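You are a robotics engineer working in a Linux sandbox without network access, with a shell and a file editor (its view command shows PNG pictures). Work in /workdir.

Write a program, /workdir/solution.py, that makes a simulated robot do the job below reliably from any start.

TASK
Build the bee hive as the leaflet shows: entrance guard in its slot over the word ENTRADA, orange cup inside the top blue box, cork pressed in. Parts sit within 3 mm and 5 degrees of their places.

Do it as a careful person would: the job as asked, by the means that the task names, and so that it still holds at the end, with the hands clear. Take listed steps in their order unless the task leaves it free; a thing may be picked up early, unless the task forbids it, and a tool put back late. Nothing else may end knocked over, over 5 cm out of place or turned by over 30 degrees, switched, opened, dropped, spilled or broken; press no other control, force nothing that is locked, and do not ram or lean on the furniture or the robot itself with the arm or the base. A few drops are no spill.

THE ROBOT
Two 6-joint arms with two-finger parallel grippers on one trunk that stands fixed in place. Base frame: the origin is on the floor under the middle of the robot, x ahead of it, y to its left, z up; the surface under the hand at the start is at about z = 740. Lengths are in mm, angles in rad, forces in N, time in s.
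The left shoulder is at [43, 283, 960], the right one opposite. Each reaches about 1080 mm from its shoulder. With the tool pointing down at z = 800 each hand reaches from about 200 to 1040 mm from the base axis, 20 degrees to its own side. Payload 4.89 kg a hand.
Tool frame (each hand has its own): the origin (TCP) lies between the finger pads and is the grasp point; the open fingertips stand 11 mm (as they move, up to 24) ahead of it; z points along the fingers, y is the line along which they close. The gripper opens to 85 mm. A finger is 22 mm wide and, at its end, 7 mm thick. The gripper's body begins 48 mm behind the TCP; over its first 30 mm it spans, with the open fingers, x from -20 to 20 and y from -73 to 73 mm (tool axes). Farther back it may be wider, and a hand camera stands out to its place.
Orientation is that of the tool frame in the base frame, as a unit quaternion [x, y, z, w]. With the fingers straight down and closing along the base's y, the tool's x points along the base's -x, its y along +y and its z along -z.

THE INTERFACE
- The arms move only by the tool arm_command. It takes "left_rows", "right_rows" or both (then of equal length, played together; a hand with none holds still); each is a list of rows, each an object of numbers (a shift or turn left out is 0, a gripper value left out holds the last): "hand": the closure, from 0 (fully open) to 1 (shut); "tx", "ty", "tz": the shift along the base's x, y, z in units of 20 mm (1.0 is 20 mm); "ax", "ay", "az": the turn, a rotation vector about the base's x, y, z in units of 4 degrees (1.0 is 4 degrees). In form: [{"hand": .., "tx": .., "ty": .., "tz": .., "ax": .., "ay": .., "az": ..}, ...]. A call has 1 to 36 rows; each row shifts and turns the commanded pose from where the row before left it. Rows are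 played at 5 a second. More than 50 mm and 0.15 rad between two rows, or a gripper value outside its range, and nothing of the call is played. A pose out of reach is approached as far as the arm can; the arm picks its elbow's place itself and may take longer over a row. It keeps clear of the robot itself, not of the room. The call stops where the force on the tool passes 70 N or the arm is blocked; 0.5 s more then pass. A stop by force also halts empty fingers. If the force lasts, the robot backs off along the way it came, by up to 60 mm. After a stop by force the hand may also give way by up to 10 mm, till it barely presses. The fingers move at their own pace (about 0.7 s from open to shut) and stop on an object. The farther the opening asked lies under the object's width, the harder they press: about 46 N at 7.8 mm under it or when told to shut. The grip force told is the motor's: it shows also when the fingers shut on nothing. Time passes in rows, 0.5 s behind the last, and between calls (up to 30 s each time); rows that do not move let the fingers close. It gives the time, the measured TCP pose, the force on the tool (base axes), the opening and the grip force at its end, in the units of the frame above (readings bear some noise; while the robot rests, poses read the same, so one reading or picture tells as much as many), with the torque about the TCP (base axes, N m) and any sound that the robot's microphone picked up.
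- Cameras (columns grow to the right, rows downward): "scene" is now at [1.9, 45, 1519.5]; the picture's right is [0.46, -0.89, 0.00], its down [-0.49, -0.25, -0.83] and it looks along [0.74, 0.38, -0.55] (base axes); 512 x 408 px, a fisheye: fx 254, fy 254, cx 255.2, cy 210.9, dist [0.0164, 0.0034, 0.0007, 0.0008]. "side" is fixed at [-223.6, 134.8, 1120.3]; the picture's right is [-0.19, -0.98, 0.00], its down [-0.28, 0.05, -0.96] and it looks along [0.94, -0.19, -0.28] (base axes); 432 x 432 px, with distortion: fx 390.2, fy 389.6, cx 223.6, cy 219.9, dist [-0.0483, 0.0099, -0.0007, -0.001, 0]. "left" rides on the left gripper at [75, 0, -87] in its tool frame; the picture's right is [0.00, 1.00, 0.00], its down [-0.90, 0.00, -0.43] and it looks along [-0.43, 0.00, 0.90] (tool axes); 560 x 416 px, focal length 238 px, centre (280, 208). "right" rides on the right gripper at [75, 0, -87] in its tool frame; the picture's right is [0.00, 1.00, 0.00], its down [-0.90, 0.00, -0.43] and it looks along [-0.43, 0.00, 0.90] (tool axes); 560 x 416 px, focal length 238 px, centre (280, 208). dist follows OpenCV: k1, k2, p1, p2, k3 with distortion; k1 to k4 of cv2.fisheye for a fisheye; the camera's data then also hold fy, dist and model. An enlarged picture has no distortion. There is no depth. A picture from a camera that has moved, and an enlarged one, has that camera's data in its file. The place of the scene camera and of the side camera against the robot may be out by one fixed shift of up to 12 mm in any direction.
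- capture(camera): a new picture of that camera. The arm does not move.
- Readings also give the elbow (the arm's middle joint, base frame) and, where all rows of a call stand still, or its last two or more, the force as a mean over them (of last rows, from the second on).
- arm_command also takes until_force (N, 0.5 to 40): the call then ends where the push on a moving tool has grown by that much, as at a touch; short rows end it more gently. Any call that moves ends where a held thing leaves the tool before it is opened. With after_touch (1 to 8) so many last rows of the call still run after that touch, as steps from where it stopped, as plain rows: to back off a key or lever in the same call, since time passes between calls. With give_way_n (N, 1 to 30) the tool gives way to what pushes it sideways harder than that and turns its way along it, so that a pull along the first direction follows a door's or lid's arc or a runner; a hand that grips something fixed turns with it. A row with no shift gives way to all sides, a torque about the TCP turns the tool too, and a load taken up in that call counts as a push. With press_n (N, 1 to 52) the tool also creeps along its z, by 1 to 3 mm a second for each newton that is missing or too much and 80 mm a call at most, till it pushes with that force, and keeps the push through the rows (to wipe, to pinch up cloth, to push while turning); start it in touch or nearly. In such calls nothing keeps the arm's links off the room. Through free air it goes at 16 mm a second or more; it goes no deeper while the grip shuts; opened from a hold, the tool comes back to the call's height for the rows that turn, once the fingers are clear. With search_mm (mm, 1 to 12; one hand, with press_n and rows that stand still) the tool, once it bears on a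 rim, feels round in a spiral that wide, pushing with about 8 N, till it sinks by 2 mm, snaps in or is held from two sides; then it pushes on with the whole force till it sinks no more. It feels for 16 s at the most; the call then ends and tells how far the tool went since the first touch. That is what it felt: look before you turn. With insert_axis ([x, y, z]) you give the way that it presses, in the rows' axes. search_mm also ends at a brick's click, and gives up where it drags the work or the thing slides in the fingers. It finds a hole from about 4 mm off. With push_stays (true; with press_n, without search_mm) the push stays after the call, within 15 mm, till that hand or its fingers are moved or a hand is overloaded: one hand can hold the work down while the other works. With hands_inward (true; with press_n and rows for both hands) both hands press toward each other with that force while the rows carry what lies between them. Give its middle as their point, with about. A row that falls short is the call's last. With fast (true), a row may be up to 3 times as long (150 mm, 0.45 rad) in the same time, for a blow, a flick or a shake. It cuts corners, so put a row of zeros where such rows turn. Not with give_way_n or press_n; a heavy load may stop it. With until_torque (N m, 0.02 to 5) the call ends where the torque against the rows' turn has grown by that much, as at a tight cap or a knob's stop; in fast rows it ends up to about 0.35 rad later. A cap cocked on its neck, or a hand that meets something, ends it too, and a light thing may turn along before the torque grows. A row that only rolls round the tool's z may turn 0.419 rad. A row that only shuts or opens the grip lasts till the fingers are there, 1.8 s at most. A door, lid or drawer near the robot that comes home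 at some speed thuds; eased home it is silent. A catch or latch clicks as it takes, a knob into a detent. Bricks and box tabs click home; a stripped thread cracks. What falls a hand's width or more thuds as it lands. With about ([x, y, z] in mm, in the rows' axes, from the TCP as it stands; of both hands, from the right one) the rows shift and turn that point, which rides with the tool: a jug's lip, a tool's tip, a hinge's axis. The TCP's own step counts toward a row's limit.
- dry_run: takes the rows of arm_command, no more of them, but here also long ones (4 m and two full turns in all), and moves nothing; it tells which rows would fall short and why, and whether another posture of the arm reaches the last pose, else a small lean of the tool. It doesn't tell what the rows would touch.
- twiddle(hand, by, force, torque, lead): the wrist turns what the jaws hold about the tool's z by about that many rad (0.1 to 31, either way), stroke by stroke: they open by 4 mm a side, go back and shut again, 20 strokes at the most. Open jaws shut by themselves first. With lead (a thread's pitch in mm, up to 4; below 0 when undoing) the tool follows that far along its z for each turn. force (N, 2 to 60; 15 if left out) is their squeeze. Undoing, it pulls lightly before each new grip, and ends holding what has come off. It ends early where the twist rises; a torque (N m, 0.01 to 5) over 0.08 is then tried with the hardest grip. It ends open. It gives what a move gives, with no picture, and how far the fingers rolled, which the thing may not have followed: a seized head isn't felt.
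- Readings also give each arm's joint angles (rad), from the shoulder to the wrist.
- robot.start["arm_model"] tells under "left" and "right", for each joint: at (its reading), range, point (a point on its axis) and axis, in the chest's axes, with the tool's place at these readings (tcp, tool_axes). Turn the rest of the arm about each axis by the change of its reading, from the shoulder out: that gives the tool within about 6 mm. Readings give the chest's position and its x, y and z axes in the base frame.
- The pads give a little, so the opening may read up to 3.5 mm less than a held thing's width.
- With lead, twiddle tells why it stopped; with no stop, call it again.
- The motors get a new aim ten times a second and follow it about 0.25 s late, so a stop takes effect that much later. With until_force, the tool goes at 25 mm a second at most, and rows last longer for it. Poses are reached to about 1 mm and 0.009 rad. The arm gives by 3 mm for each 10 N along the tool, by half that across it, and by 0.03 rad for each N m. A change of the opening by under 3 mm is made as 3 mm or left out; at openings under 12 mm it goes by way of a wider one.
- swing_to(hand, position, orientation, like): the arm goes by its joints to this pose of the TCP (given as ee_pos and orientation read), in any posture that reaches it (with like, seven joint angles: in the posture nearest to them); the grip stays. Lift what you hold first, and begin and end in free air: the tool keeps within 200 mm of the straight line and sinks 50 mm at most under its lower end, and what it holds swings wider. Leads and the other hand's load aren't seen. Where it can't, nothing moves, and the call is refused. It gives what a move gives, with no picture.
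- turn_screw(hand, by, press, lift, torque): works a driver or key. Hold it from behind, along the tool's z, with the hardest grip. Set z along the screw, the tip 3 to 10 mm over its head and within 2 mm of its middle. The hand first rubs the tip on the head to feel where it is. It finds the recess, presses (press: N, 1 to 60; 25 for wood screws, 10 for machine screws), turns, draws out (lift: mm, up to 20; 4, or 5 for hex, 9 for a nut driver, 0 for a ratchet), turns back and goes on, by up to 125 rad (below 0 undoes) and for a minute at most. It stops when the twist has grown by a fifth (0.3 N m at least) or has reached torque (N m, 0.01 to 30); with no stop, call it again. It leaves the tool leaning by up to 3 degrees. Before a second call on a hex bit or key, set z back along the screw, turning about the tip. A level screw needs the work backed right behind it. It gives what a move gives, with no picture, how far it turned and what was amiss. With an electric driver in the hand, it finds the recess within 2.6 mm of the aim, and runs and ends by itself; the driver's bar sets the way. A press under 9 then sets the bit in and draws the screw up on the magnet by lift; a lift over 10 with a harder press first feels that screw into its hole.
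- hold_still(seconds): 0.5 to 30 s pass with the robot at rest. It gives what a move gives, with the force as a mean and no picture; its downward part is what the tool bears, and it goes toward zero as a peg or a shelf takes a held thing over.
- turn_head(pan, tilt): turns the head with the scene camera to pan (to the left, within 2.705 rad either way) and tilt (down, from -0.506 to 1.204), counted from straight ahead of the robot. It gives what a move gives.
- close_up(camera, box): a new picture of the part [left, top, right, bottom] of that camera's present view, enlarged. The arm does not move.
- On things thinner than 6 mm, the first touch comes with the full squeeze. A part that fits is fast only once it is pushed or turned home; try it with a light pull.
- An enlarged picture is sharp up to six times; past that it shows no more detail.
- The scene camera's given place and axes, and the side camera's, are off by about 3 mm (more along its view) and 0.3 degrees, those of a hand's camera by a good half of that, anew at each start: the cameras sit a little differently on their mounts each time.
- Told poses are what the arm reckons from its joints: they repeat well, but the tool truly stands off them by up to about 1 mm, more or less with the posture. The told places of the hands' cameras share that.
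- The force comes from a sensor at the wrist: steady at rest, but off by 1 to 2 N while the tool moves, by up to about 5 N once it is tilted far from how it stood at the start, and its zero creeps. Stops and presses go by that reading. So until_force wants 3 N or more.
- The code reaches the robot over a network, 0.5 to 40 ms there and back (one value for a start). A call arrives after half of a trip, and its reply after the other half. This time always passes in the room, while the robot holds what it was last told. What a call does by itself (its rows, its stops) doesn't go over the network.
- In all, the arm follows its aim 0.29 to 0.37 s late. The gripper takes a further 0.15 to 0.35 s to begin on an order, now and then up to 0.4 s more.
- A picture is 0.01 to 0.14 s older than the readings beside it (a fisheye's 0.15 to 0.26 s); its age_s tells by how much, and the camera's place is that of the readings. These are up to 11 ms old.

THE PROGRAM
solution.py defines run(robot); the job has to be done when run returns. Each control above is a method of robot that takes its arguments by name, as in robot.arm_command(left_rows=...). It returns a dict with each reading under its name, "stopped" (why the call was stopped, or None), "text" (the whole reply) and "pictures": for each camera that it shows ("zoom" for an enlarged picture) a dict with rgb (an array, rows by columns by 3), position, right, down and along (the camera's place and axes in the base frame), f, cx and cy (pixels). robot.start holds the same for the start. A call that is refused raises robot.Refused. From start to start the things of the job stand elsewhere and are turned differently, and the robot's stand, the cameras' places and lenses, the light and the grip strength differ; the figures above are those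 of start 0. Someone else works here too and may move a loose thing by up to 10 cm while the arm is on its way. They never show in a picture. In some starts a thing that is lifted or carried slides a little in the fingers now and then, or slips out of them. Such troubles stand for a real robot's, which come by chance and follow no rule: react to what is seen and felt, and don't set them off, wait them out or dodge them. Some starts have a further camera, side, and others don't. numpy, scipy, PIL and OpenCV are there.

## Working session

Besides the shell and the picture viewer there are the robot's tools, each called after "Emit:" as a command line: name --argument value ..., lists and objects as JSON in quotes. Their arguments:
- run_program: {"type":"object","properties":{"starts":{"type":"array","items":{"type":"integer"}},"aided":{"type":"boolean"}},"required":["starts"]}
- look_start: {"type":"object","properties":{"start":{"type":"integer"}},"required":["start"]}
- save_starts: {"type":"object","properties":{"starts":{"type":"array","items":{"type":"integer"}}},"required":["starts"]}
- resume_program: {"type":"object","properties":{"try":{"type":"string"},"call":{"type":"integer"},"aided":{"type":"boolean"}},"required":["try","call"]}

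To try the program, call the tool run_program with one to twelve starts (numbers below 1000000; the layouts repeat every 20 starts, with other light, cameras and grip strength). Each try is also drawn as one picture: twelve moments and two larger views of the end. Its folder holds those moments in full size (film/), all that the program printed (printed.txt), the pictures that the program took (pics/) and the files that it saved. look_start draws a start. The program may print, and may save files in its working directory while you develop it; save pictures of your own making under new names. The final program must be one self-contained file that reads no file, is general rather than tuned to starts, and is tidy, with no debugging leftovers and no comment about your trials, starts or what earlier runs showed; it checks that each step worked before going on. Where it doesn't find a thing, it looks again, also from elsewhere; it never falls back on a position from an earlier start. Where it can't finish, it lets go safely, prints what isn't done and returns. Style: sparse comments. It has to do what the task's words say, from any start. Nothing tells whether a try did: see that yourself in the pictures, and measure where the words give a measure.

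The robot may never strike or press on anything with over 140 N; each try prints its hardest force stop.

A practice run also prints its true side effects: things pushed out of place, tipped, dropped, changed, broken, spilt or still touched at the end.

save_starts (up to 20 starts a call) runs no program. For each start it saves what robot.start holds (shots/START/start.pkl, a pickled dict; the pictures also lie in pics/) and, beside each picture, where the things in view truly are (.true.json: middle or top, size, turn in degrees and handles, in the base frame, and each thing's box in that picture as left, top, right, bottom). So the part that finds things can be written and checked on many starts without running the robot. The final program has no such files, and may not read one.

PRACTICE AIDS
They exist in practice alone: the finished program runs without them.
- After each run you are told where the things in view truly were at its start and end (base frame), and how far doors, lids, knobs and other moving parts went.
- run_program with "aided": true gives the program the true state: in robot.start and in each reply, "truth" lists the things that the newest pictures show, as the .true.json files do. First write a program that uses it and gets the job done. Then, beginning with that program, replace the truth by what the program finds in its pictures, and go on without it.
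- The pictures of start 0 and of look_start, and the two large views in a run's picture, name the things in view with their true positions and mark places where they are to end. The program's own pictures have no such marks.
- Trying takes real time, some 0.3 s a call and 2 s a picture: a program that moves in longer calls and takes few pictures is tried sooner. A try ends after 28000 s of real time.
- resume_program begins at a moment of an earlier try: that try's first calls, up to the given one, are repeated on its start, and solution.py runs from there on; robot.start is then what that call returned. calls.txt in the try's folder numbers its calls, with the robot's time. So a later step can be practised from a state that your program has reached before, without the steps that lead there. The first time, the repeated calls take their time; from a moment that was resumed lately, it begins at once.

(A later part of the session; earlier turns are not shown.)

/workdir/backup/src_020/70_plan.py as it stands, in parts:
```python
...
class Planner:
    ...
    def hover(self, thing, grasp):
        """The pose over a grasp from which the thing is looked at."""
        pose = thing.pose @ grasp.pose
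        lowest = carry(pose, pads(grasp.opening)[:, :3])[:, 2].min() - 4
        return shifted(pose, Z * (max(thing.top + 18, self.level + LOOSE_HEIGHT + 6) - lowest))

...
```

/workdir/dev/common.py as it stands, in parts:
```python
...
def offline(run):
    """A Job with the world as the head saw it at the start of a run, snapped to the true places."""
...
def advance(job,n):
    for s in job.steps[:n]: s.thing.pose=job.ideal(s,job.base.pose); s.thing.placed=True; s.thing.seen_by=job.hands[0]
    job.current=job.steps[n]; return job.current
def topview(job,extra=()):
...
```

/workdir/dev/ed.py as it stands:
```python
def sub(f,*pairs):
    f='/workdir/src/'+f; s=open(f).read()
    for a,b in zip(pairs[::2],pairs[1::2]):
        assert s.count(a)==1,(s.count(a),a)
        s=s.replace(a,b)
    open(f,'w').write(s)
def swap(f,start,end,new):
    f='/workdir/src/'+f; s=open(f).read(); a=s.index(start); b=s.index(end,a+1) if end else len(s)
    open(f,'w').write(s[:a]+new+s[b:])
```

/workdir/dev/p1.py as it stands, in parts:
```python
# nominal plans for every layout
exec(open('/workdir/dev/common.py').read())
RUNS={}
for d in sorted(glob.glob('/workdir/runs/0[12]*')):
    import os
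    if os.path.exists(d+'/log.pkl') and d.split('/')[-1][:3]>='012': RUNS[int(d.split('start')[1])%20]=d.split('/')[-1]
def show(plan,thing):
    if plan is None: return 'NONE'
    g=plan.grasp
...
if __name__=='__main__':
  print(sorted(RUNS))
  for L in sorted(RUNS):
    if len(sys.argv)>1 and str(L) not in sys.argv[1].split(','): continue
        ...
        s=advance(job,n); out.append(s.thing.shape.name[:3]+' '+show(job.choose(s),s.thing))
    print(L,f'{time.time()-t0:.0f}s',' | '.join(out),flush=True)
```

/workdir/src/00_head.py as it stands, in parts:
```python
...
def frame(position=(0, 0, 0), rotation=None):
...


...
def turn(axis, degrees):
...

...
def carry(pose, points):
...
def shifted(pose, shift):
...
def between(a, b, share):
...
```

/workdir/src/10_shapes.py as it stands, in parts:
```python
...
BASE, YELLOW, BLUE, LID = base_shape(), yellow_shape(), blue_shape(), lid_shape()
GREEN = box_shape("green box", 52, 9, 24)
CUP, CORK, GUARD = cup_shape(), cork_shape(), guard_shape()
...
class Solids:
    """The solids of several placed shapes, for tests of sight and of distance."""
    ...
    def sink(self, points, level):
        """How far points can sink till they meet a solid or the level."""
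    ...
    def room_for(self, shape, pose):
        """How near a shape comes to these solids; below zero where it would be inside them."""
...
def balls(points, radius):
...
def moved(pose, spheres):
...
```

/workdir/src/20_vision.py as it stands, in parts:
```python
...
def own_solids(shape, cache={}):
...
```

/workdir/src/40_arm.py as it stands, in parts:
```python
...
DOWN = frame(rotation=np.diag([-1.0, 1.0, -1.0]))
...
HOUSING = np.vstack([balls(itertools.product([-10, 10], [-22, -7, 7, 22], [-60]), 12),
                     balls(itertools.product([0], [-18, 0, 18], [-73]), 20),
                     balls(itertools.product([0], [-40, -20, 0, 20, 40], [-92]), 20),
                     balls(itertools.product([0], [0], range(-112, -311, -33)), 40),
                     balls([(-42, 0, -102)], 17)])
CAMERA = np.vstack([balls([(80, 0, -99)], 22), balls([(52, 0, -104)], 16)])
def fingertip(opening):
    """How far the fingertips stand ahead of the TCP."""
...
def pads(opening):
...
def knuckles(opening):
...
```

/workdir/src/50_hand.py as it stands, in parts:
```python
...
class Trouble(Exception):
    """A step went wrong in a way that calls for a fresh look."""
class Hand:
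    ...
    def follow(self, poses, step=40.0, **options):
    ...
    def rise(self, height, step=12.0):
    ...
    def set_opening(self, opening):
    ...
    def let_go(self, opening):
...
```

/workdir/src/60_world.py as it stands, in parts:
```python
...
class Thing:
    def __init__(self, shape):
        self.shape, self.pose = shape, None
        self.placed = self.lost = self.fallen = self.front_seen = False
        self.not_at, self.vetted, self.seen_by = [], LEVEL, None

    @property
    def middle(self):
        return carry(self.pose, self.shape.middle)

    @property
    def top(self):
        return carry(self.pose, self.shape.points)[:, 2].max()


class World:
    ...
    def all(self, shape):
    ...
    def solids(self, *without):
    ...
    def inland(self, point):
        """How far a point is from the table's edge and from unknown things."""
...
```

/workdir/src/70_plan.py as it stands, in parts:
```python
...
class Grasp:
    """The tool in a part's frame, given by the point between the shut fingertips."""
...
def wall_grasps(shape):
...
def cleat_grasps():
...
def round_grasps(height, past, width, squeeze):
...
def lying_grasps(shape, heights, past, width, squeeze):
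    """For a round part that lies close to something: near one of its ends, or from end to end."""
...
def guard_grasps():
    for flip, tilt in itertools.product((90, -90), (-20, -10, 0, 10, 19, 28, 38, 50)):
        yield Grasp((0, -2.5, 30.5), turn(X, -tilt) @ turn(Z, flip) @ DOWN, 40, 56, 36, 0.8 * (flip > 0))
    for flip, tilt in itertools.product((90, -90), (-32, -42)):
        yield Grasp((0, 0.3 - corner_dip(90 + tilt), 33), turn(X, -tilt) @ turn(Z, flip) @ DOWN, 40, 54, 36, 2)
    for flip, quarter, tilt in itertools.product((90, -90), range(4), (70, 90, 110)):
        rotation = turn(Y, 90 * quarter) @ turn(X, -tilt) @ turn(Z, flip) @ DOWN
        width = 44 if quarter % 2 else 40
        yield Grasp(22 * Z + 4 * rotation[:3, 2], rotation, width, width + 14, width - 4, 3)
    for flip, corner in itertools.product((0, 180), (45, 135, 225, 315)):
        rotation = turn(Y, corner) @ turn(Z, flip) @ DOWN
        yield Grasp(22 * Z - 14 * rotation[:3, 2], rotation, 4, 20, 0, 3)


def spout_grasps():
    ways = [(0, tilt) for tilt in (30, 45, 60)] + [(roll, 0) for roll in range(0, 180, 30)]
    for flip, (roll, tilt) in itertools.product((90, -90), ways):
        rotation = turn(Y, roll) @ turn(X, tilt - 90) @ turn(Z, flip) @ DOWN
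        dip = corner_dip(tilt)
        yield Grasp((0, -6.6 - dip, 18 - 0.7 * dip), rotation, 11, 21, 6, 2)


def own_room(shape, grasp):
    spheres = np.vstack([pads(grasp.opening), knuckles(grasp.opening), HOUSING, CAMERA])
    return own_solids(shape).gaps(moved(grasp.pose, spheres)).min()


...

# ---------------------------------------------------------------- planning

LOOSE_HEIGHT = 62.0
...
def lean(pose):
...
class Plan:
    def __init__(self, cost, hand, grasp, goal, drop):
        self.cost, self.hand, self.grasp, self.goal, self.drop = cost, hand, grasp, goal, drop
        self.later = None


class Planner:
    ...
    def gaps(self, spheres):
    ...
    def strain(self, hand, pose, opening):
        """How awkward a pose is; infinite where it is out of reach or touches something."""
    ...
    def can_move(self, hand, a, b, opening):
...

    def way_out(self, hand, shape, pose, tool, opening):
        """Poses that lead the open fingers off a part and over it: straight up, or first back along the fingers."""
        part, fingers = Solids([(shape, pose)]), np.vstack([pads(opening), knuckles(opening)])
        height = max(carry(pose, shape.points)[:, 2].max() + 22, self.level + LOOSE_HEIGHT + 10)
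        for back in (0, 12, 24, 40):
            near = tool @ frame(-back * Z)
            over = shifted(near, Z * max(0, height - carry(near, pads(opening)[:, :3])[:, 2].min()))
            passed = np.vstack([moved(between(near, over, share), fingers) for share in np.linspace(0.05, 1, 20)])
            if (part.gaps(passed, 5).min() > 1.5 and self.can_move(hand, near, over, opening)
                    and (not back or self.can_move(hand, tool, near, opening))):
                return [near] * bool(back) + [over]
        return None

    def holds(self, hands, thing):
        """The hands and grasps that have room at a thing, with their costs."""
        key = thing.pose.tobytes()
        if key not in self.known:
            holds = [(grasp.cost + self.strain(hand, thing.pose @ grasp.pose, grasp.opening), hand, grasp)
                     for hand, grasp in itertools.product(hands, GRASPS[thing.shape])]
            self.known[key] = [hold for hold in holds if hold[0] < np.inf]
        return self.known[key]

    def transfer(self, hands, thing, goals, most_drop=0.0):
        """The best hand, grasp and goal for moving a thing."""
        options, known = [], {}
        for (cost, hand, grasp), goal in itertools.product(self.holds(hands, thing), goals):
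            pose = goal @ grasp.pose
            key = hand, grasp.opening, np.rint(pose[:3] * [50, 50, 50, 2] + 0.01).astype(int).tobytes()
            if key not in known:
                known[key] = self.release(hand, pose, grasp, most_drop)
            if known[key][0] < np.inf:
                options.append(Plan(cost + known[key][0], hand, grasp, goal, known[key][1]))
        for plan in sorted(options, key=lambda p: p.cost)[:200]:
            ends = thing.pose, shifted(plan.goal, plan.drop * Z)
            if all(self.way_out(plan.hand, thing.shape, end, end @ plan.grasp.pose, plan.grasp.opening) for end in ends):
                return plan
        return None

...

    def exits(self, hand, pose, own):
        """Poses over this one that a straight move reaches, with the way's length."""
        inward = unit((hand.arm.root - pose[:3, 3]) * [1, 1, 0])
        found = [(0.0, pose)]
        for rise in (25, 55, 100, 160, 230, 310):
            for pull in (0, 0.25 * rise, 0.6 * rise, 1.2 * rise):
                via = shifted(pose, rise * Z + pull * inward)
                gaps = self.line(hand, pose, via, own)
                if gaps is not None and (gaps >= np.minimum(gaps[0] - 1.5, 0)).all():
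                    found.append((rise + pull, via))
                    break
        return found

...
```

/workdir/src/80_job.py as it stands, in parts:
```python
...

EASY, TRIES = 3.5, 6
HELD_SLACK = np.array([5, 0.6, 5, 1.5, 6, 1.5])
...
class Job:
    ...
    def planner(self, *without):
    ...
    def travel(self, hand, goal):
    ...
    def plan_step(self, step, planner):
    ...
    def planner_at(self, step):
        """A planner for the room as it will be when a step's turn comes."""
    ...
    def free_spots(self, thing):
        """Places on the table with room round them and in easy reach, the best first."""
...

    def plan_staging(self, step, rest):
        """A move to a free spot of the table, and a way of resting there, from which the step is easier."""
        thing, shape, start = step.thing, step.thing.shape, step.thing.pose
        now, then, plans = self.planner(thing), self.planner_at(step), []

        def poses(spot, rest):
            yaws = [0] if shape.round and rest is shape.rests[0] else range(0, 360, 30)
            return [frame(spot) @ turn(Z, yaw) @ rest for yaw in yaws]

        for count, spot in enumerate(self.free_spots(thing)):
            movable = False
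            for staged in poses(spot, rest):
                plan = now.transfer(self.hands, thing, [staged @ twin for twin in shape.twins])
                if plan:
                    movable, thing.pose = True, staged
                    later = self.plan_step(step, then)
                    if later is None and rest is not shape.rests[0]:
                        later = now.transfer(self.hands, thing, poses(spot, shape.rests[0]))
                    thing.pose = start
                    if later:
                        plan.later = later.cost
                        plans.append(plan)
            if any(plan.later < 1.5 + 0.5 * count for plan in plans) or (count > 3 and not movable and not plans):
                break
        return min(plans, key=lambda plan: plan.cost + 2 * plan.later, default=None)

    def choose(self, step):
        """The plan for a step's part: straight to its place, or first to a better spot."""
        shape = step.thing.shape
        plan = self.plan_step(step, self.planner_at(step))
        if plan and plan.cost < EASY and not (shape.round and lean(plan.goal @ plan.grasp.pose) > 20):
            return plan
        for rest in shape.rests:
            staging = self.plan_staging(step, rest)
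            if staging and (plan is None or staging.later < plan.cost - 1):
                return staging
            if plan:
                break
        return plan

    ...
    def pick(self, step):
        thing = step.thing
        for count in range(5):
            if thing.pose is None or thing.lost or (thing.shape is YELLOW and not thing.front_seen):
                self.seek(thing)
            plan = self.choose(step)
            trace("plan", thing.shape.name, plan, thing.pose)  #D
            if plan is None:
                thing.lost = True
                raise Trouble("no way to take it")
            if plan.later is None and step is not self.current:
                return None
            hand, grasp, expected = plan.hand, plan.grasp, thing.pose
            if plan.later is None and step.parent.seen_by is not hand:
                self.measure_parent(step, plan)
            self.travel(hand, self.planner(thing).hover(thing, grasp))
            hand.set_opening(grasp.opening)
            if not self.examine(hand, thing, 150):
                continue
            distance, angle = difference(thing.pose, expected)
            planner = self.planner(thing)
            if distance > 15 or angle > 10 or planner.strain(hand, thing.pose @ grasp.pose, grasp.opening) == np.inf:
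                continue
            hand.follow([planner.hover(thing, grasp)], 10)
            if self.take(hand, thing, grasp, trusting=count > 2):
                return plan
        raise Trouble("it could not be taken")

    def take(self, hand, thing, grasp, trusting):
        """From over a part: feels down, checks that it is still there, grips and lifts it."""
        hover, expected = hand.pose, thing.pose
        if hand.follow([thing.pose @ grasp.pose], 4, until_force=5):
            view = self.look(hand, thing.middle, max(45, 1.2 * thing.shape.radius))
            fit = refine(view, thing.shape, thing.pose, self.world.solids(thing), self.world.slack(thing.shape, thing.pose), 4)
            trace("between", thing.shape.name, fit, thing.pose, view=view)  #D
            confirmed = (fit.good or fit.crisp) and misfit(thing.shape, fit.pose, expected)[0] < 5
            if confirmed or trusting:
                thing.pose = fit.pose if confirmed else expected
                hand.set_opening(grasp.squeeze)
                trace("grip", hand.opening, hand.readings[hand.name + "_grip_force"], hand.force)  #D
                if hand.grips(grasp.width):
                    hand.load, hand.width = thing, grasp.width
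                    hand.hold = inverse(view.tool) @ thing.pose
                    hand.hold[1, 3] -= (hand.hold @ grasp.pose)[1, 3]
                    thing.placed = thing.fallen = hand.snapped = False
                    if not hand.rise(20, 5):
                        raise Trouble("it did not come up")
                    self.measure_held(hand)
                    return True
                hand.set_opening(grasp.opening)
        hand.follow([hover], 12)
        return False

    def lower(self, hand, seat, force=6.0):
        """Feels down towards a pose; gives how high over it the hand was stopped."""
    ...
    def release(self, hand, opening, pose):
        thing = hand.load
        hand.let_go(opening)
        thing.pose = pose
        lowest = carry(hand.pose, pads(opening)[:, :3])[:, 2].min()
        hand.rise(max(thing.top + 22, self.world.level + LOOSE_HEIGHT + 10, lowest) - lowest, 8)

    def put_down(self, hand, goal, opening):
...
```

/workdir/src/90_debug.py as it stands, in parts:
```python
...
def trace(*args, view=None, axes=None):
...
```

View /workdir/view/a.png

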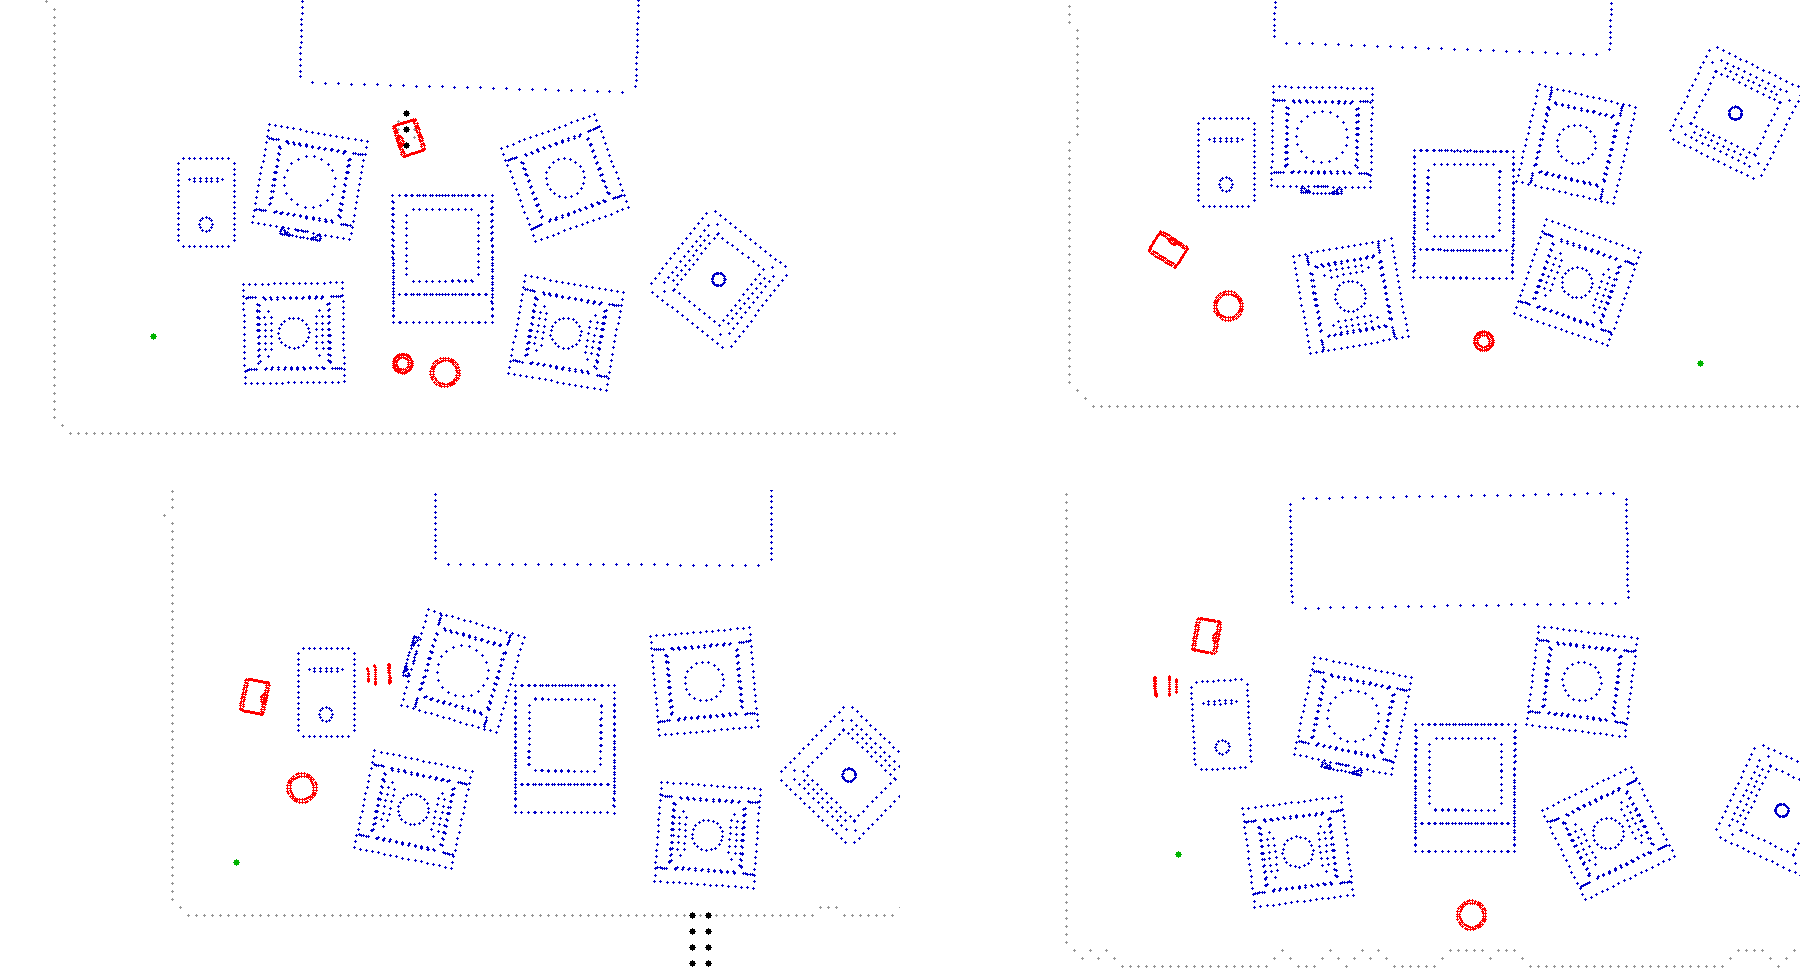

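```bash
cd /workdir && rm view/world2.pkl; cat > /tmp/e2.py <<'EOF'
exec(open('/workdir/dev/ed.py').read())
swap('70_plan.py','    def way_out(','    def holds(','''    def over(self, shape, pose, tool, opening):
        """A tool pose lifted till the fingers are clear of a part and of all loose things."""
        height = max(carry(pose, shape.points)[:, 2].max() + 22, self.level + LOOSE_HEIGHT + 10)
        return shifted(tool, Z * max(0, height - carry(tool, pads(opening)[:, :3])[:, 2].min()))

    def way_out(self, hand, shape, pose, tool, opening):
        """Poses that lead the open fingers off a part and over it: straight up, or first back along the fingers."""
        part, fingers = Solids([(shape, pose)]), np.vstack([pads(opening), knuckles(opening)])
        for back in (0, 12, 24, 40):
            near = tool @ frame(-back * Z)
            over = self.over(shape, pose, near, opening)
            passed = np.vstack([moved(between(near, over, share), fingers) for share in np.linspace(0.05, 1, 20)])
            if (part.gaps(passed, 5).min() > 1.5 and self.can_move(hand, near, over, opening)
                    and self.can_move(hand, tool, near, opening)):
                return [near] * bool(back) + [over]
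        return None

    def way_in(self, hand, thing, grasp):
        pose = thing.pose @ grasp.pose
        way = self.way_out(hand, thing.shape, thing.pose, pose, grasp.opening)
        return way and [*way[::-1], pose]

''')
sub('80_job.py','''            self.travel(hand, self.planner(thing).hover(thing, grasp))
''','''            self.travel(hand, plan.start)
''','''            planner = self.planner(thing)
            if distance > 15 or angle > 10 or planner.strain(hand, thing.pose @ grasp.pose, grasp.opening) == np.inf:
                continue
            hand.follow([planner.hover(thing, grasp)], 10)
            if self.take(hand, thing, grasp, trusting=count > 2):
''','''            way = self.planner(thing).way_in(hand, thing, grasp)
            if distance < 15 and angle < 10 and way and self.take(hand, thing, grasp, way, trusting=count > 2):
''','''    def take(self, hand, thing, grasp, trusting):
''','''    def take(self, hand, thing, grasp, way, trusting):
''','''        hover, expected = hand.pose, thing.pose
        if hand.follow([thing.pose @ grasp.pose], 4, until_force=5):
''','''        expected = thing.pose
        if hand.follow(way[:1], 10) and hand.follow(way[1:], 4, until_force=5):
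''','''        hand.follow([hover], 12)
''','''        hand.follow([pose for pose in way[-2::-1] if pose[2, 3] > hand.pose[2, 3]], 12)
''','''        thing = hand.load
        hand.let_go(opening)
        thing.pose = pose
        lowest = carry(hand.pose, pads(opening)[:, :3])[:, 2].min()
        hand.rise(max(thing.top + 22, self.world.level + LOOSE_HEIGHT + 10, lowest) - lowest, 8)
''','''        thing, planner = hand.load, self.planner(hand.load)
        hand.let_go(opening)
        thing.pose = pose
        hand.follow(planner.way_out(hand, thing.shape, pose, hand.pose, opening)
                    or [planner.over(thing.shape, pose, hand.pose, opening)], 8)
''','''            if any(plan.later < 1.5 + 0.5 * count for plan in plans) or (count > 3 and not movable and not plans):
                break
        return min(plans, key=lambda plan: plan.cost + 2 * plan.later, default=None)
''','''            if any(plan.total < 3.5 + count for plan in plans) or (count > 3 and not movable and not plans):
                break
        return min(plans, key=lambda plan: plan.total, default=None)
''')
sub('70_plan.py','''        self.later = None
''','''        self.start = self.later = None

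    @property
    def total(self):
        return self.cost + 2 * self.later
''','''            ends = thing.pose, shifted(plan.goal, plan.drop * Z)
            if all(self.way_out(plan.hand, thing.shape, end, end @ plan.grasp.pose, plan.grasp.opening) for end in ends):
                return plan
''','''            end = shifted(plan.goal, plan.drop * Z)
            way = self.way_in(plan.hand, thing, plan.grasp)
            if way and self.way_out(plan.hand, thing.shape, end, end @ plan.grasp.pose, plan.grasp.opening):
                plan.start = way[0]
                return plan
''')
sub('60_world.py','''
    @property
    def top(self):
        return carry(self.pose, self.shape.points)[:, 2].max()
''','')
EOF
python3 /tmp/e2.py; grep -n "\.top\b" src/*.py
cat > dev/p2.py <<'EOF'
# plan coverage for parts lying close to other things: p2.py step count [seed]
__name__='x'
exec(open('/workdir/dev/p1.py').read())
n,count=int(sys.argv[1]),int(sys.argv[2]); rng=np.random.default_rng(int(sys.argv[3]) if len(sys.argv)>3 else 0)
def scatter(job,t):
    others=job.world.solids(t)
    while True:
        k=rng.integers(len(t.shape.rests)); 
        if t.shape.round and rng.random()<.5: k=1
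        P=frame((rng.uniform(620,930),job.base.pose[1,3]+rng.uniform(-330,380),740))@turn(Z,rng.uniform(0,360))@t.shape.rests[k]
        if others.sink(carry(P,t.shape.points)+300*Z,740).min()<299: continue
        if 0<others.room_for(t.shape,shifted(P,2*Z))<float(sys.argv[4] if len(sys.argv)>4 else 4): return k,P
bad=[]
for i in range(count):
    L=int(rng.integers(20)); job=offline(RUNS[L]); s=advance(job,n); t=s.thing; k,t.pose=scatter(job,t); t0=time.time()
    p=job.choose(s); nh=len(job.planner(t).holds(job.hands,t))
    print(i,'L',L,'rest',k,np.round(t.pose[:2,3]),'holds',nh,show(p,t),f'{time.time()-t0:.0f}s',flush=True)
    if p is None:
        im=topview(job); c=(int(600-t.pose[1,3]*.8),int(1000-t.pose[0,3]*.8)); im=cv2.resize(im[max(0,c[1]-75):c[1]+75,c[0]-75:c[0]+75],(300,300)); cv2.putText(im,f'{i} r{k} h{nh}',(3,15),0,.5,(0,0,0),1); bad.append(im)
print('none',len(bad),'of',count)
if bad: bad=bad[:12]; bad+=[bad[0]*0]*(-len(bad)%4); cv2.imwrite(f'view/bad{n}.png',np.vstack([np.hstack(bad[i:i+4]) for i in range(0,len(bad),4)]))
EOF
(timeout 560 python3 dev/p2.py 7 30 > /tmp/o7.txt 2>&1 &) ; timeout 560 python3 dev/p2.py 1 30 > /tmp/o1.txt 2>&1; sleep 5; cat /tmp/o1.txt /tmp/o7.txt
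```

```text
0 L 17 rest 3 [ 889. -275.] holds 1 r c13.3 w4 lean58/56 STAGE later 2.4 9s
1 L 0 rest 3 [777.  23.] holds 0 NONE 0s
2 L 18 rest 2 [760. 108.] holds 0 NONE 0s
3 L 2 rest 1 [ 800. -205.] holds 0 NONE 0s
4 L 1 rest 2 [ 673. -191.] holds 0 NONE 0s
5 L 16 rest 1 [765. 290.] holds 0 NONE 0s
6 L 15 rest 2 [ 721. -145.] holds 0 NONE 0s
7 L 11 rest 2 [ 641. -221.] holds 0 NONE 0s
8 L 13 rest 0 [ 895. -203.] holds 2 r c1.0 w40 lean0/0 STAGE later 2.3 8s
9 L 17 rest 0 [762. 295.] holds 17 l c2.3 w40 lean19/19 0s
10 L 17 rest 3 [839. -67.] holds 0 NONE 0s
11 L 15 rest 2 [880.  74.] holds 0 NONE 0s
12 L 12 rest 3 [ 734. -272.] holds 0 NONE 0s
13 L 10 rest 0 [724. 116.] holds 19 l c2.4 w40 lean28/10 0s
14 L 13 rest 3 [ 701. -119.] holds 0 NONE 0s
15 L 9 rest 3 [ 926. -126.] holds 0 NONE 0s
16 L 4 rest 2 [ 700. -152.] holds 0 NONE 0s
17 L 11 rest 2 [760. 362.] holds 0 NONE 0s
18 L 8 rest 3 [760. 372.] holds 2 l c12.2 w4 lean58/58 STAGE later 8.8 2s
19 L 2 rest 2 [898. 277.] holds 0 NONE 0s
20 L 6 rest 2 [ 856. -346.] holds 0 NONE 0s
21 L 6 rest 0 [ 909. -140.] holds 0 NONE 0s
22 L 15 rest 4 [857. -36.] holds 0 NONE 0s
23 L 10 rest 0 [ 920. -112.] holds 19 l c2.7 w40 lean38/0 0s
24 L 18 rest 2 [689. -12.] holds 0 NONE 0s
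25 L 6 rest 3 [720.  59.] holds 4 l c5.6 w44 lean28/28 STAGE later 8.8 5s
26 L 7 rest 1 [ 685. -283.] holds 0 NONE 0s
27 L 11 rest 1 [ 675. -225.] holds 0 NONE 0s
28 L 15 rest 3 [906. 168.] holds 1 l c9.3 w4 lean58/58 STAGE later 8.7 2s
29 L 0 rest 2 [ 780. -116.] holds 0 NONE 0s
none 22 of 30
0 L 17 rest 0 [905. 321.] holds 4 l c2.2 w24 lean0/0 0s
1 L 14 rest 1 [895. 303.] holds 35 l c3.2 w27 lean0/0 STAGE later 6.1 19s
2 L 14 rest 1 [870. -57.] holds 0 NONE 1s
3 L 18 rest 1 [723. 108.] holds 28 r c5.8 w27 lean30/0 STAGE later 4.3 37s
```

```bash
cd /workdir && pkill -f p2.py; cat > /tmp/e3.py <<'EOF'
exec(open('/workdir/dev/ed.py').read())
sub('70_plan.py','''    for flip, corner in itertools.product((0, 180), (45, 135, 225, 315)):
        rotation = turn(Y, corner) @ turn(Z, flip) @ DOWN
        yield Grasp(22 * Z - 14 * rotation[:3, 2], rotation, 4, 20, 0, 3)
''','''    for flip, roll in itertools.product((0, 180), np.arange(0, 360, 22.5)):
        rotation = turn(Y, roll) @ turn(Z, flip) @ DOWN
        yield Grasp(20 * Z - 12.5 * rotation[:3, 2], rotation, 4, 18, 0, 3)
''','''    ways = [(0, tilt) for tilt in (30, 45, 60)] + [(roll, 0) for roll in range(0, 180, 30)]
    for flip, (roll, tilt) in itertools.product((90, -90), ways):
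''','''    ways = [(0, 45), (0, 60), *itertools.product(range(0, 360, 30), (0, 25))]
    for flip, (roll, tilt) in itertools.product((90, -90), ways):
''','''        yield Grasp((0, -6.6 - dip, 18 - 0.7 * dip), rotation, 11, 21, 6, 2)
''','''        yield Grasp(18 * Z + carry(turn(Y, roll), (0, -6.6 - dip, -0.6 * dip)), rotation, 11, 21, 6, 2)
''')
swap('70_plan.py','def own_room(','# ---------------------------------------------------------------- planning','''def fitting(shape, *families):
    """The grasps that keep the open gripper off the part itself."""
    def room(grasp):
        spheres = np.vstack([pads(grasp.opening), knuckles(grasp.opening), HOUSING, CAMERA])
        return own_solids(shape).gaps(moved(grasp.pose, spheres)).min()

    return [grasp for grasp in itertools.chain(*families) if room(grasp) > 2]


GRASPS = {shape: fitting(shape, wall_grasps(shape)) for shape in (YELLOW, GREEN, BLUE)}
GRASPS.update({LID: fitting(LID, cleat_grasps()), GUARD: fitting(GUARD, guard_grasps(), spout_grasps()),
               CUP: fitting(CUP, round_grasps(16, 7, 36, 33)), CORK: fitting(CORK, round_grasps(18.5, 6, 24, 16))})
SPARE_GRASPS = {CUP: fitting(CUP, lying_grasps(CUP, (3, 23), 7, 36, 33)),
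                CORK: fitting(CORK, lying_grasps(CORK, (6, 12, 18.5, 25, 31), 6, 24, 16))}


''')
swap('70_plan.py','    def way_in(','    def transfer(','''    def way_in(self, hand, thing, grasp):
        key = thing.pose.tobytes(), hand, grasp
        if key not in self.known:
            pose = thing.pose @ grasp.pose
            way = self.way_out(hand, thing.shape, thing.pose, pose, grasp.opening)
            self.known[key] = way and [*way[::-1], pose]
        return self.known[key]

    def holds(self, hands, thing):
        """The hands and grasps that have room at a thing, with their costs."""
        key = thing.pose.tobytes()
        if key not in self.known:
            holds = []
            for grasps in GRASPS, SPARE_GRASPS:
                if all(cost > 3 for cost, _, _ in holds):
                    holds += [(grasp.cost + self.strain(hand, thing.pose @ grasp.pose, grasp.opening), hand, grasp)
                              for hand, grasp in itertools.product(hands, grasps.get(thing.shape, ()))]
            self.known[key] = [hold for hold in holds if hold[0] < np.inf]
        return self.known[key]

''')
sub('70_plan.py','''    def exits(self''','''    def drags(self, thing):
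        """Shifts along which a part could slide into the open, the best first."""
        shape, found = thing.shape, []
        tight = min(self.solids.room_for(shape, shifted(thing.pose, 3 * Z)), 0.5) - 1
        for yaw in range(0, 360, 15):
            for distance in range(8, 90, 8):
                shift = distance * turn(Z, yaw)[:3, 0]
                pose = shifted(thing.pose, shift + 3 * Z)
                if (self.solids.room_for(shape, pose) < tight or self.inland(pose[:3, 3]) < 50
                        or self.solids.sink(carry(pose, shape.points), self.level).min() > 28):
                    break
                rolling = np.linalg.norm(np.cross(pose[:3, 2], shift)) * (shape.round and abs(pose[2, 2]) < 0.7)
                room = self.solids.gaps(balls(thing.middle + shift + np.outer((15, 40), Z), 0), 55).sum()
                found.append((distance / 5 + 2 * max(0, rolling - 14) - room, shift))
        return [shift for _, shift in sorted(found, key=lambda f: f[0]) if np.linalg.norm(shift) > 15]

    def drag(self, hands, thing):
        """A hand, its pose with the shut fingertips on top of a part, and a shift that draws the part along."""
        sky = (thing.middle + 50 * Z)[None]
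        top = sky[0] - Z * Solids([(thing.shape, thing.pose)]).sink(sky, self.level)[0]
        touches = []
        for hand, yaw, tilt, roll in itertools.product(hands, range(0, 360, 30), (0, 12, 24, 36), range(0, 360, 90)):
            rotation = turn(Z, yaw) @ turn(Y, -tilt) @ turn(Z, roll) @ DOWN
            tip = np.r_[np.sign(rotation[2, :2].round(3)) * (-9, -5), fingertip(0)]
            pose = frame(top) @ rotation @ frame(-tip)
            touches.append((self.strain(hand, shifted(pose, 3 * Z), 0), hand, pose))
        touches = [touch for touch in sorted(touches, key=lambda t: t[0])[:20] if touch[0] < np.inf]
        for shift, (_, hand, pose) in itertools.product(self.drags(thing)[:30], touches):
            low, high = shifted(pose, 3 * Z), self.over(thing.shape, thing.pose, pose, 0)
            corners = high, low, shifted(low, shift), shifted(high, shift)
            if all(self.can_move(hand, a, b, 0) for a, b in zip(corners, corners[1:])):
                return hand, pose, shift
        return None

    def exits(self''')
swap('80_job.py','    def plan_staging(','    def choose(','''    def plan_staging(self, step, rest):
        """A move to a free spot of the table, and a way of resting there, from which the step is easier."""
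        thing, shape, start = step.thing, step.thing.shape, step.thing.pose
        now, then, plans = self.planner(thing), self.planner_at(step), []

        def poses(spot, rest):
            yaws = [0] if shape.round and rest is shape.rests[0] else range(0, 360, 30)
            return [frame(spot) @ turn(Z, yaw) @ rest for yaw in yaws]

        def later_cost(spot):
            direct = self.plan_step(step, then)
            cost = direct.cost if direct else np.inf
            if cost > EASY and rest is not shape.rests[0]:
                again = now.transfer(self.hands, thing, poses(spot, shape.rests[0]))
                cost = min(cost, again.cost + 1 if again else np.inf)
            return cost

        for count, spot in enumerate(self.free_spots(thing) if now.holds(self.hands, thing) else ()):
            for staged in poses(spot, rest):
                plan = now.transfer(self.hands, thing, [staged @ twin for twin in shape.twins])
                if plan:
                    thing.pose = staged
                    plan.later, thing.pose = later_cost(spot), start
                    plans.append(plan)
            if any(plan.total < 3.5 + 1.5 * count for plan in plans) or count > (11 if plans else 3):
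                break
        return min((plan for plan in plans if plan.later < np.inf), key=lambda plan: plan.total, default=None)

''')
sub('80_job.py','''            if plan is None:
                thing.lost = True
                raise Trouble("no way to take it")
''','''            if plan is None:
                self.drag(thing)
                continue
''','''    def take(self''','''    def drag(self, thing):
        """Draws a part that the fingers cannot get round into the open."""
        thing.lost = True
        found = self.planner(thing).drag(self.hands, thing) if thing.shape.small else None
        if found is None:
            raise Trouble("no way to take it")
        hand, pose, shift = found
        trace("drag", thing.shape.name, hand.name, lean(pose), shift)  #D
        over = self.planner(thing).over(thing.shape, thing.pose, pose, 0)
        self.travel(hand, over)
        hand.set_opening(0)
        hand.follow([shifted(pose, 8 * Z)], 4, until_force=5) and self.lower(hand, shifted(pose, -3 * Z), 3)
        hand.follow([shifted(hand.pose, shift)], 4, press_n=4, insert_axis=[0, 0, -1])
        trace("dragged", hand.pose[:3, 3] - pose[:3, 3], hand.force)  #D
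        hand.rise(over[2, 3] - hand.pose[2, 3], 6)
        hand.set_opening(60)
        thing.pose, thing.fallen = shifted(thing.pose, shift), True

    def take(self''','EASY, TRIES = 3.5, 6','EASY, TRIES = 3.5, 8')
EOF
python3 /tmp/e3.py
python3 - <<'EOF'
s=open('/workdir/dev/p2.py').read()
s=s.replace("""    print(i,'L'""","""    d=job.planner(t).drag(job.hands,t) if p is None else 0
    if d: p2=t.pose; t.pose=shifted(p2,d[2]); d=f'drag {np.round(d[2][:2])} lean {lean(d[1]):.0f} -> '+show(job.choose(s),t); t.pose=p2
    print(i,d or '','L'""")
open('/workdir/dev/p2.py','w').write(s)
EOF
(timeout 500 python3 dev/p2.py 7 24 > /tmp/o7.txt 2>&1 &) ; timeout 500 python3 dev/p2.py 1 30 > /tmp/o1.txt 2>&1; while pgrep -f p2.py >/dev/null; do sleep 2; done; cat /tmp/o1.txt /tmp/o7.txt
```

```text
0  L 17 rest 3 [ 889. -275.] holds 7 r c13.3 w4 lean58/56 STAGE later 2.4 7s
1 drag [ 0. 48.] lean 0 -> NONE L 0 rest 3 [777.  23.] holds 0 NONE 0s
2 drag [ -0. -32.] lean 0 -> l c4.0 w40 lean18/18 STAGE later 7.5 L 18 rest 2 [760. 108.] holds 0 NONE 4s
3 drag [-20. -35.] lean 24 -> NONE L 2 rest 1 [ 800. -205.] holds 0 NONE 0s
4  L 1 rest 2 [ 673. -191.] holds 1 r c10.1 w4 lean52/52 STAGE later 7.5 3s
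5 drag [-20.  35.] lean 0 -> l c7.2 w40 lean48/42 L 16 rest 1 [765. 290.] holds 0 NONE 0s
6  L 15 rest 2 [ 721. -145.] holds 4 r c10.6 w4 lean55/55 STAGE later 7.4 3s
7 drag [70. 19.] lean 0 -> r c4.1 w40 lean18/18 STAGE later 7.6 L 11 rest 2 [ 641. -221.] holds 0 NONE 4s
8  L 13 rest 0 [ 895. -203.] holds 2 r c1.0 w40 lean0/0 STAGE later 2.3 5s
9  L 17 rest 0 [762. 295.] holds 22 l c2.3 w40 lean19/19 0s
10 drag [-69. -40.] lean 12 -> r c10.5 w4 lean58/56 STAGE later 2.3 L 17 rest 3 [839. -67.] holds 0 NONE 8s
11 drag [-16.   0.] lean 12 -> l c5.6 w40 lean18/18 STAGE later 7.5 L 15 rest 2 [880.  74.] holds 0 NONE 4s
12 drag [ 34. -34.] lean 12 -> r c18.2 w4 lean58/56 STAGE later 2.3 L 12 rest 3 [ 734. -272.] holds 0 NONE 10s
13  L 10 rest 0 [724. 116.] holds 23 l c2.4 w40 lean28/10 0s
14 drag [14. -8.] lean 24 -> NONE L 13 rest 3 [ 701. -119.] holds 0 NONE 0s
15  L 9 rest 3 [ 926. -126.] holds 4 l c6.7 w4 lean42/42 STAGE later 9.9 6s
16 drag [-17.  17.] lean 0 -> l c5.9 w40 lean18/18 STAGE later 7.4 L 4 rest 2 [ 700. -152.] holds 0 NONE 7s
17  L 11 rest 2 [760. 362.] holds 4 l c8.4 w4 lean52/52 STAGE later 7.8 2s
18  L 8 rest 3 [760. 372.] holds 2 l c12.1 w4 lean58/58 STAGE later 9.8 2s
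19 drag [40.  0.] lean 0 -> l c8.1 w4 lean52/52 STAGE later 7.4 L 2 rest 2 [898. 277.] holds 0 NONE 2s
20 drag [ 77. -21.] lean 12 -> NONE L 6 rest 2 [ 856. -346.] holds 0 NONE 0s
21  L 6 rest 0 [ 909. -140.] holds 1 r c5.5 w4 lean38/38 STAGE later 2.2 9s
22  L 15 rest 4 [857. -36.] holds 2 l c6.9 w4 lean42/42 STAGE later 9.6 5s
23  L 10 rest 0 [ 920. -112.] holds 24 l c2.7 w40 lean38/0 0s
24 drag [80.  0.] lean 0 -> l c9.4 w4 lean55/55 STAGE later 7.4 L 18 rest 2 [689. -12.] holds 0 NONE 3s
25  L 6 rest 3 [720.  59.] holds 4 l c5.9 w44 lean28/28 STAGE later 9.8 5s
26 drag [ -8. -31.] lean 0 -> NONE L 7 rest 1 [ 685. -283.] holds 0 NONE 0s
27 drag [70. 19.] lean 0 -> NONE L 11 rest 1 [ 675. -225.] holds 0 NONE 0s
28  L 15 rest 3 [906. 168.] holds 5 l c6.1 w4 lean42/42 STAGE later 9.6 5s
29 drag [-8. 31.] lean 0 -> r c5.2 w40 lean18/18 STAGE later 7.7 L 0 rest 2 [ 780. -116.] holds 0 NONE 4s
none 16 of 30
0  L 17 rest 0 [905. 321.] holds 4 l c2.2 w24 lean0/0 0s
1  L 14 rest 1 [895. 303.] holds 35 l c3.3 w27 lean0/0 STAGE later 4.9 7s
2  L 14 rest 1 [870. -57.] holds 0 NONE 1s
3  L 18 rest 1 [723. 108.] holds 28 l c4.2 w27 lean0/0 STAGE later 4.9 16s
4  L 18 rest 2 [ 741. -221.] holds 6 r c5.8 w24 lean45/45 STAGE later 4.9 12s
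5  L 18 rest 0 [773. 111.] holds 22 l c3.2 w24 lean15/15 0s
6 drag [ 0. 72.] lean 36 -> l c3.9 w24 lean30/60 STAGE later 1.0 L 8 rest 1 [812.  38.] holds 0 NONE 2s
7  L 11 rest 0 [791. 255.] holds 26 l c1.9 w24 lean0/0 0s
8  L 7 rest 0 [766. 347.] holds 92 l c1.0 w24 lean0/0 0s
9  L 1 rest 1 [856. 321.] holds 6 l c4.9 w24 lean0/0 STAGE later 4.9 9s
10  L 3 rest 2 [875. -18.] holds 8 r c5.3 w24 lean45/45 STAGE later 5.0 10s
11  L 19 rest 0 [ 674. -214.] holds 57 r c2.6 w24 lean15/15 0s
12  L 3 rest 1 [854. 288.] holds 8 l c3.3 w24 lean0/0 STAGE later 4.9 9s
13  L 4 rest 0 [ 725. -191.] holds 39 r c1.8 w24 lean15/15 0s
14  L 13 rest 1 [848. 311.] holds 17 l c3.6 w27 lean0/0 STAGE later 4.9 9s
15  L 0 rest 0 [772. -26.] holds 6 r c2.2 w24 lean30/30 STAGE later 1.0 1s
16  L 3 rest 0 [722. 100.] holds 17 l c3.1 w24 lean30/30 STAGE later 1.4 1s
17  L 15 rest 1 [896.   6.] holds 2 r c6.2 w24 lean45/45 STAGE later 4.9 13s
18  L 8 rest 1 [672.  76.] holds 7 l c3.8 w24 lean45/45 STAGE later 1.0 1s
19  L 4 rest 1 [828. 121.] holds 15 r c4.0 w24 lean30/60 STAGE later 0.9 1s
20  L 0 rest 0 [855. 363.] holds 25 l c2.0 w24 lean30/30 STAGE later 1.1 1s
21  L 19 rest 2 [744. -67.] holds 8 l c5.4 w24 lean45/45 STAGE later 4.9 5s
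22  L 13 rest 1 [744. 201.] holds 14 l c4.4 w27 lean0/0 STAGE later 4.9 11s
23  L 12 rest 1 [891.  88.] holds 16 l c4.3 w27 lean15/0 STAGE later 4.9 7s
none 2 of 24
```

```bash
cd /workdir && sed -i 's/turn(X, tilt - 90) @ turn(Z, flip) @ DOWN/turn(X, 90 - tilt) @ turn(Z, flip) @ DOWN/' src/70_plan.py && python3 - <<'EOF'
s=open('/workdir/dev/p2.py').read()
s=s.replace("    if p is None:\n        im=","    if p is None and (not d or 'NONE' in d):\n        im=")
open('/workdir/dev/p2.py','w').write(s)
EOF
(timeout 500 python3 dev/p2.py 5 20 1 > /tmp/o5.txt 2>&1 &) ; timeout 500 python3 dev/p2.py 1 40 0 > /tmp/o1.txt 2>&1; while pgrep -f p2.py >/dev/null; do sleep 2; done; grep -E "rest 1|NONE L|^[0-9]+  L.*NONE|none" /tmp/o1.txt; cat /tmp/o5.txt
```

```text
1 drag [ 0. 48.] lean 0 -> NONE L 0 rest 3 [777.  23.] holds 0 NONE 0s
3  L 2 rest 1 [ 800. -205.] holds 10 r c3.2 w11 lean25/25 STAGE later 5.6 7s
5  L 16 rest 1 [765. 290.] holds 56 l c6.0 w11 lean45/45 0s
14 drag [14. -8.] lean 24 -> NONE L 13 rest 3 [ 701. -119.] holds 0 NONE 0s
20 drag [ 77. -21.] lean 12 -> NONE L 6 rest 2 [ 856. -346.] holds 0 NONE 0s
26  L 7 rest 1 [ 685. -283.] holds 24 r c2.7 w11 lean0/0 STAGE later 5.9 8s
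27  L 11 rest 1 [ 675. -225.] holds 40 r c2.5 w11 lean0/0 STAGE later 5.6 8s
33 drag [32.  0.] lean 0 -> NONE L 12 rest 3 [886. 267.] holds 6 NONE 1s
35  L 3 rest 1 [748. 330.] holds 28 l c5.5 w11 lean45/45 0s
38 drag [ 0. 72.] lean 0 -> NONE L 18 rest 3 [ 928. -289.] holds 0 NONE 0s
39  L 10 rest 1 [ 864. -279.] holds 14 r c2.5 w11 lean0/0 STAGE later 5.6 5s
none 5 of 40
0  L 9 rest 1 [ 772. -333.] holds 10 r c3.6 w25 lean0/0 STAGE later 4.7 15s
1  L 15 rest 1 [ 888. -264.] holds 6 r c0.4 w36 lean0/0 STAGE later 4.7 11s
2  L 8 rest 1 [710. 244.] holds 23 l c4.5 w36 lean33/60 STAGE later 0.8 1s
3  L 19 rest 1 [668. -91.] holds 32 l c3.7 w36 lean45/45 STAGE later 0.9 1s
4  L 10 rest 2 [924. 148.] holds 33 l c4.1 w36 lean30/60 STAGE later 4.7 10s
5  L 18 rest 2 [719. 138.] holds 46 l c4.1 w36 lean30/60 STAGE later 4.8 14s
6  L 11 rest 2 [728. 251.] holds 44 l c4.3 w36 lean30/60 STAGE later 4.7 14s
7  L 6 rest 1 [888. 260.] holds 11 l c3.2 w25 lean0/0 STAGE later 4.7 12s
8  L 8 rest 1 [920. 125.] holds 7 l c3.3 w25 lean15/0 STAGE later 4.7 13s
9  L 18 rest 1 [912. -78.] holds 4 l c3.4 w36 lean30/30 STAGE later 4.9 8s
10  L 8 rest 1 [ 922. -231.] holds 7 r c3.9 w25 lean15/0 STAGE later 4.7 15s
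11  L 12 rest 1 [ 750. -308.] holds 8 r c4.6 w25 lean15/0 STAGE later 4.7 17s
12  L 17 rest 1 [656.  45.] holds 24 r c2.7 w36 lean33/30 STAGE later 4.7 16s
13  L 16 rest 1 [913.  39.] holds 8 l c3.7 w36 lean15/0 STAGE later 4.7 7s
14  L 6 rest 1 [886. 238.] holds 27 l c3.7 w36 lean45/45 STAGE later 0.9 1s
15 drag [40.  0.] lean 36 -> l c2.8 w36 lean15/15 L 12 rest 0 [812.   1.] holds 0 NONE 1s
16  L 18 rest 2 [842. 108.] holds 20 l c4.2 w36 lean30/60 STAGE later 4.8 8s
17  L 10 rest 1 [ 823. -109.] holds 6 r c4.1 w25 lean30/0 STAGE later 4.7 17s
18  L 19 rest 2 [790. 100.] holds 40 l c4.3 w36 lean30/60 STAGE later 4.7 14s
19  L 19 rest 1 [682. -85.] holds 27 r c3.9 w36 lean45/45 STAGE later 0.8 1s
none 0 of 20
```

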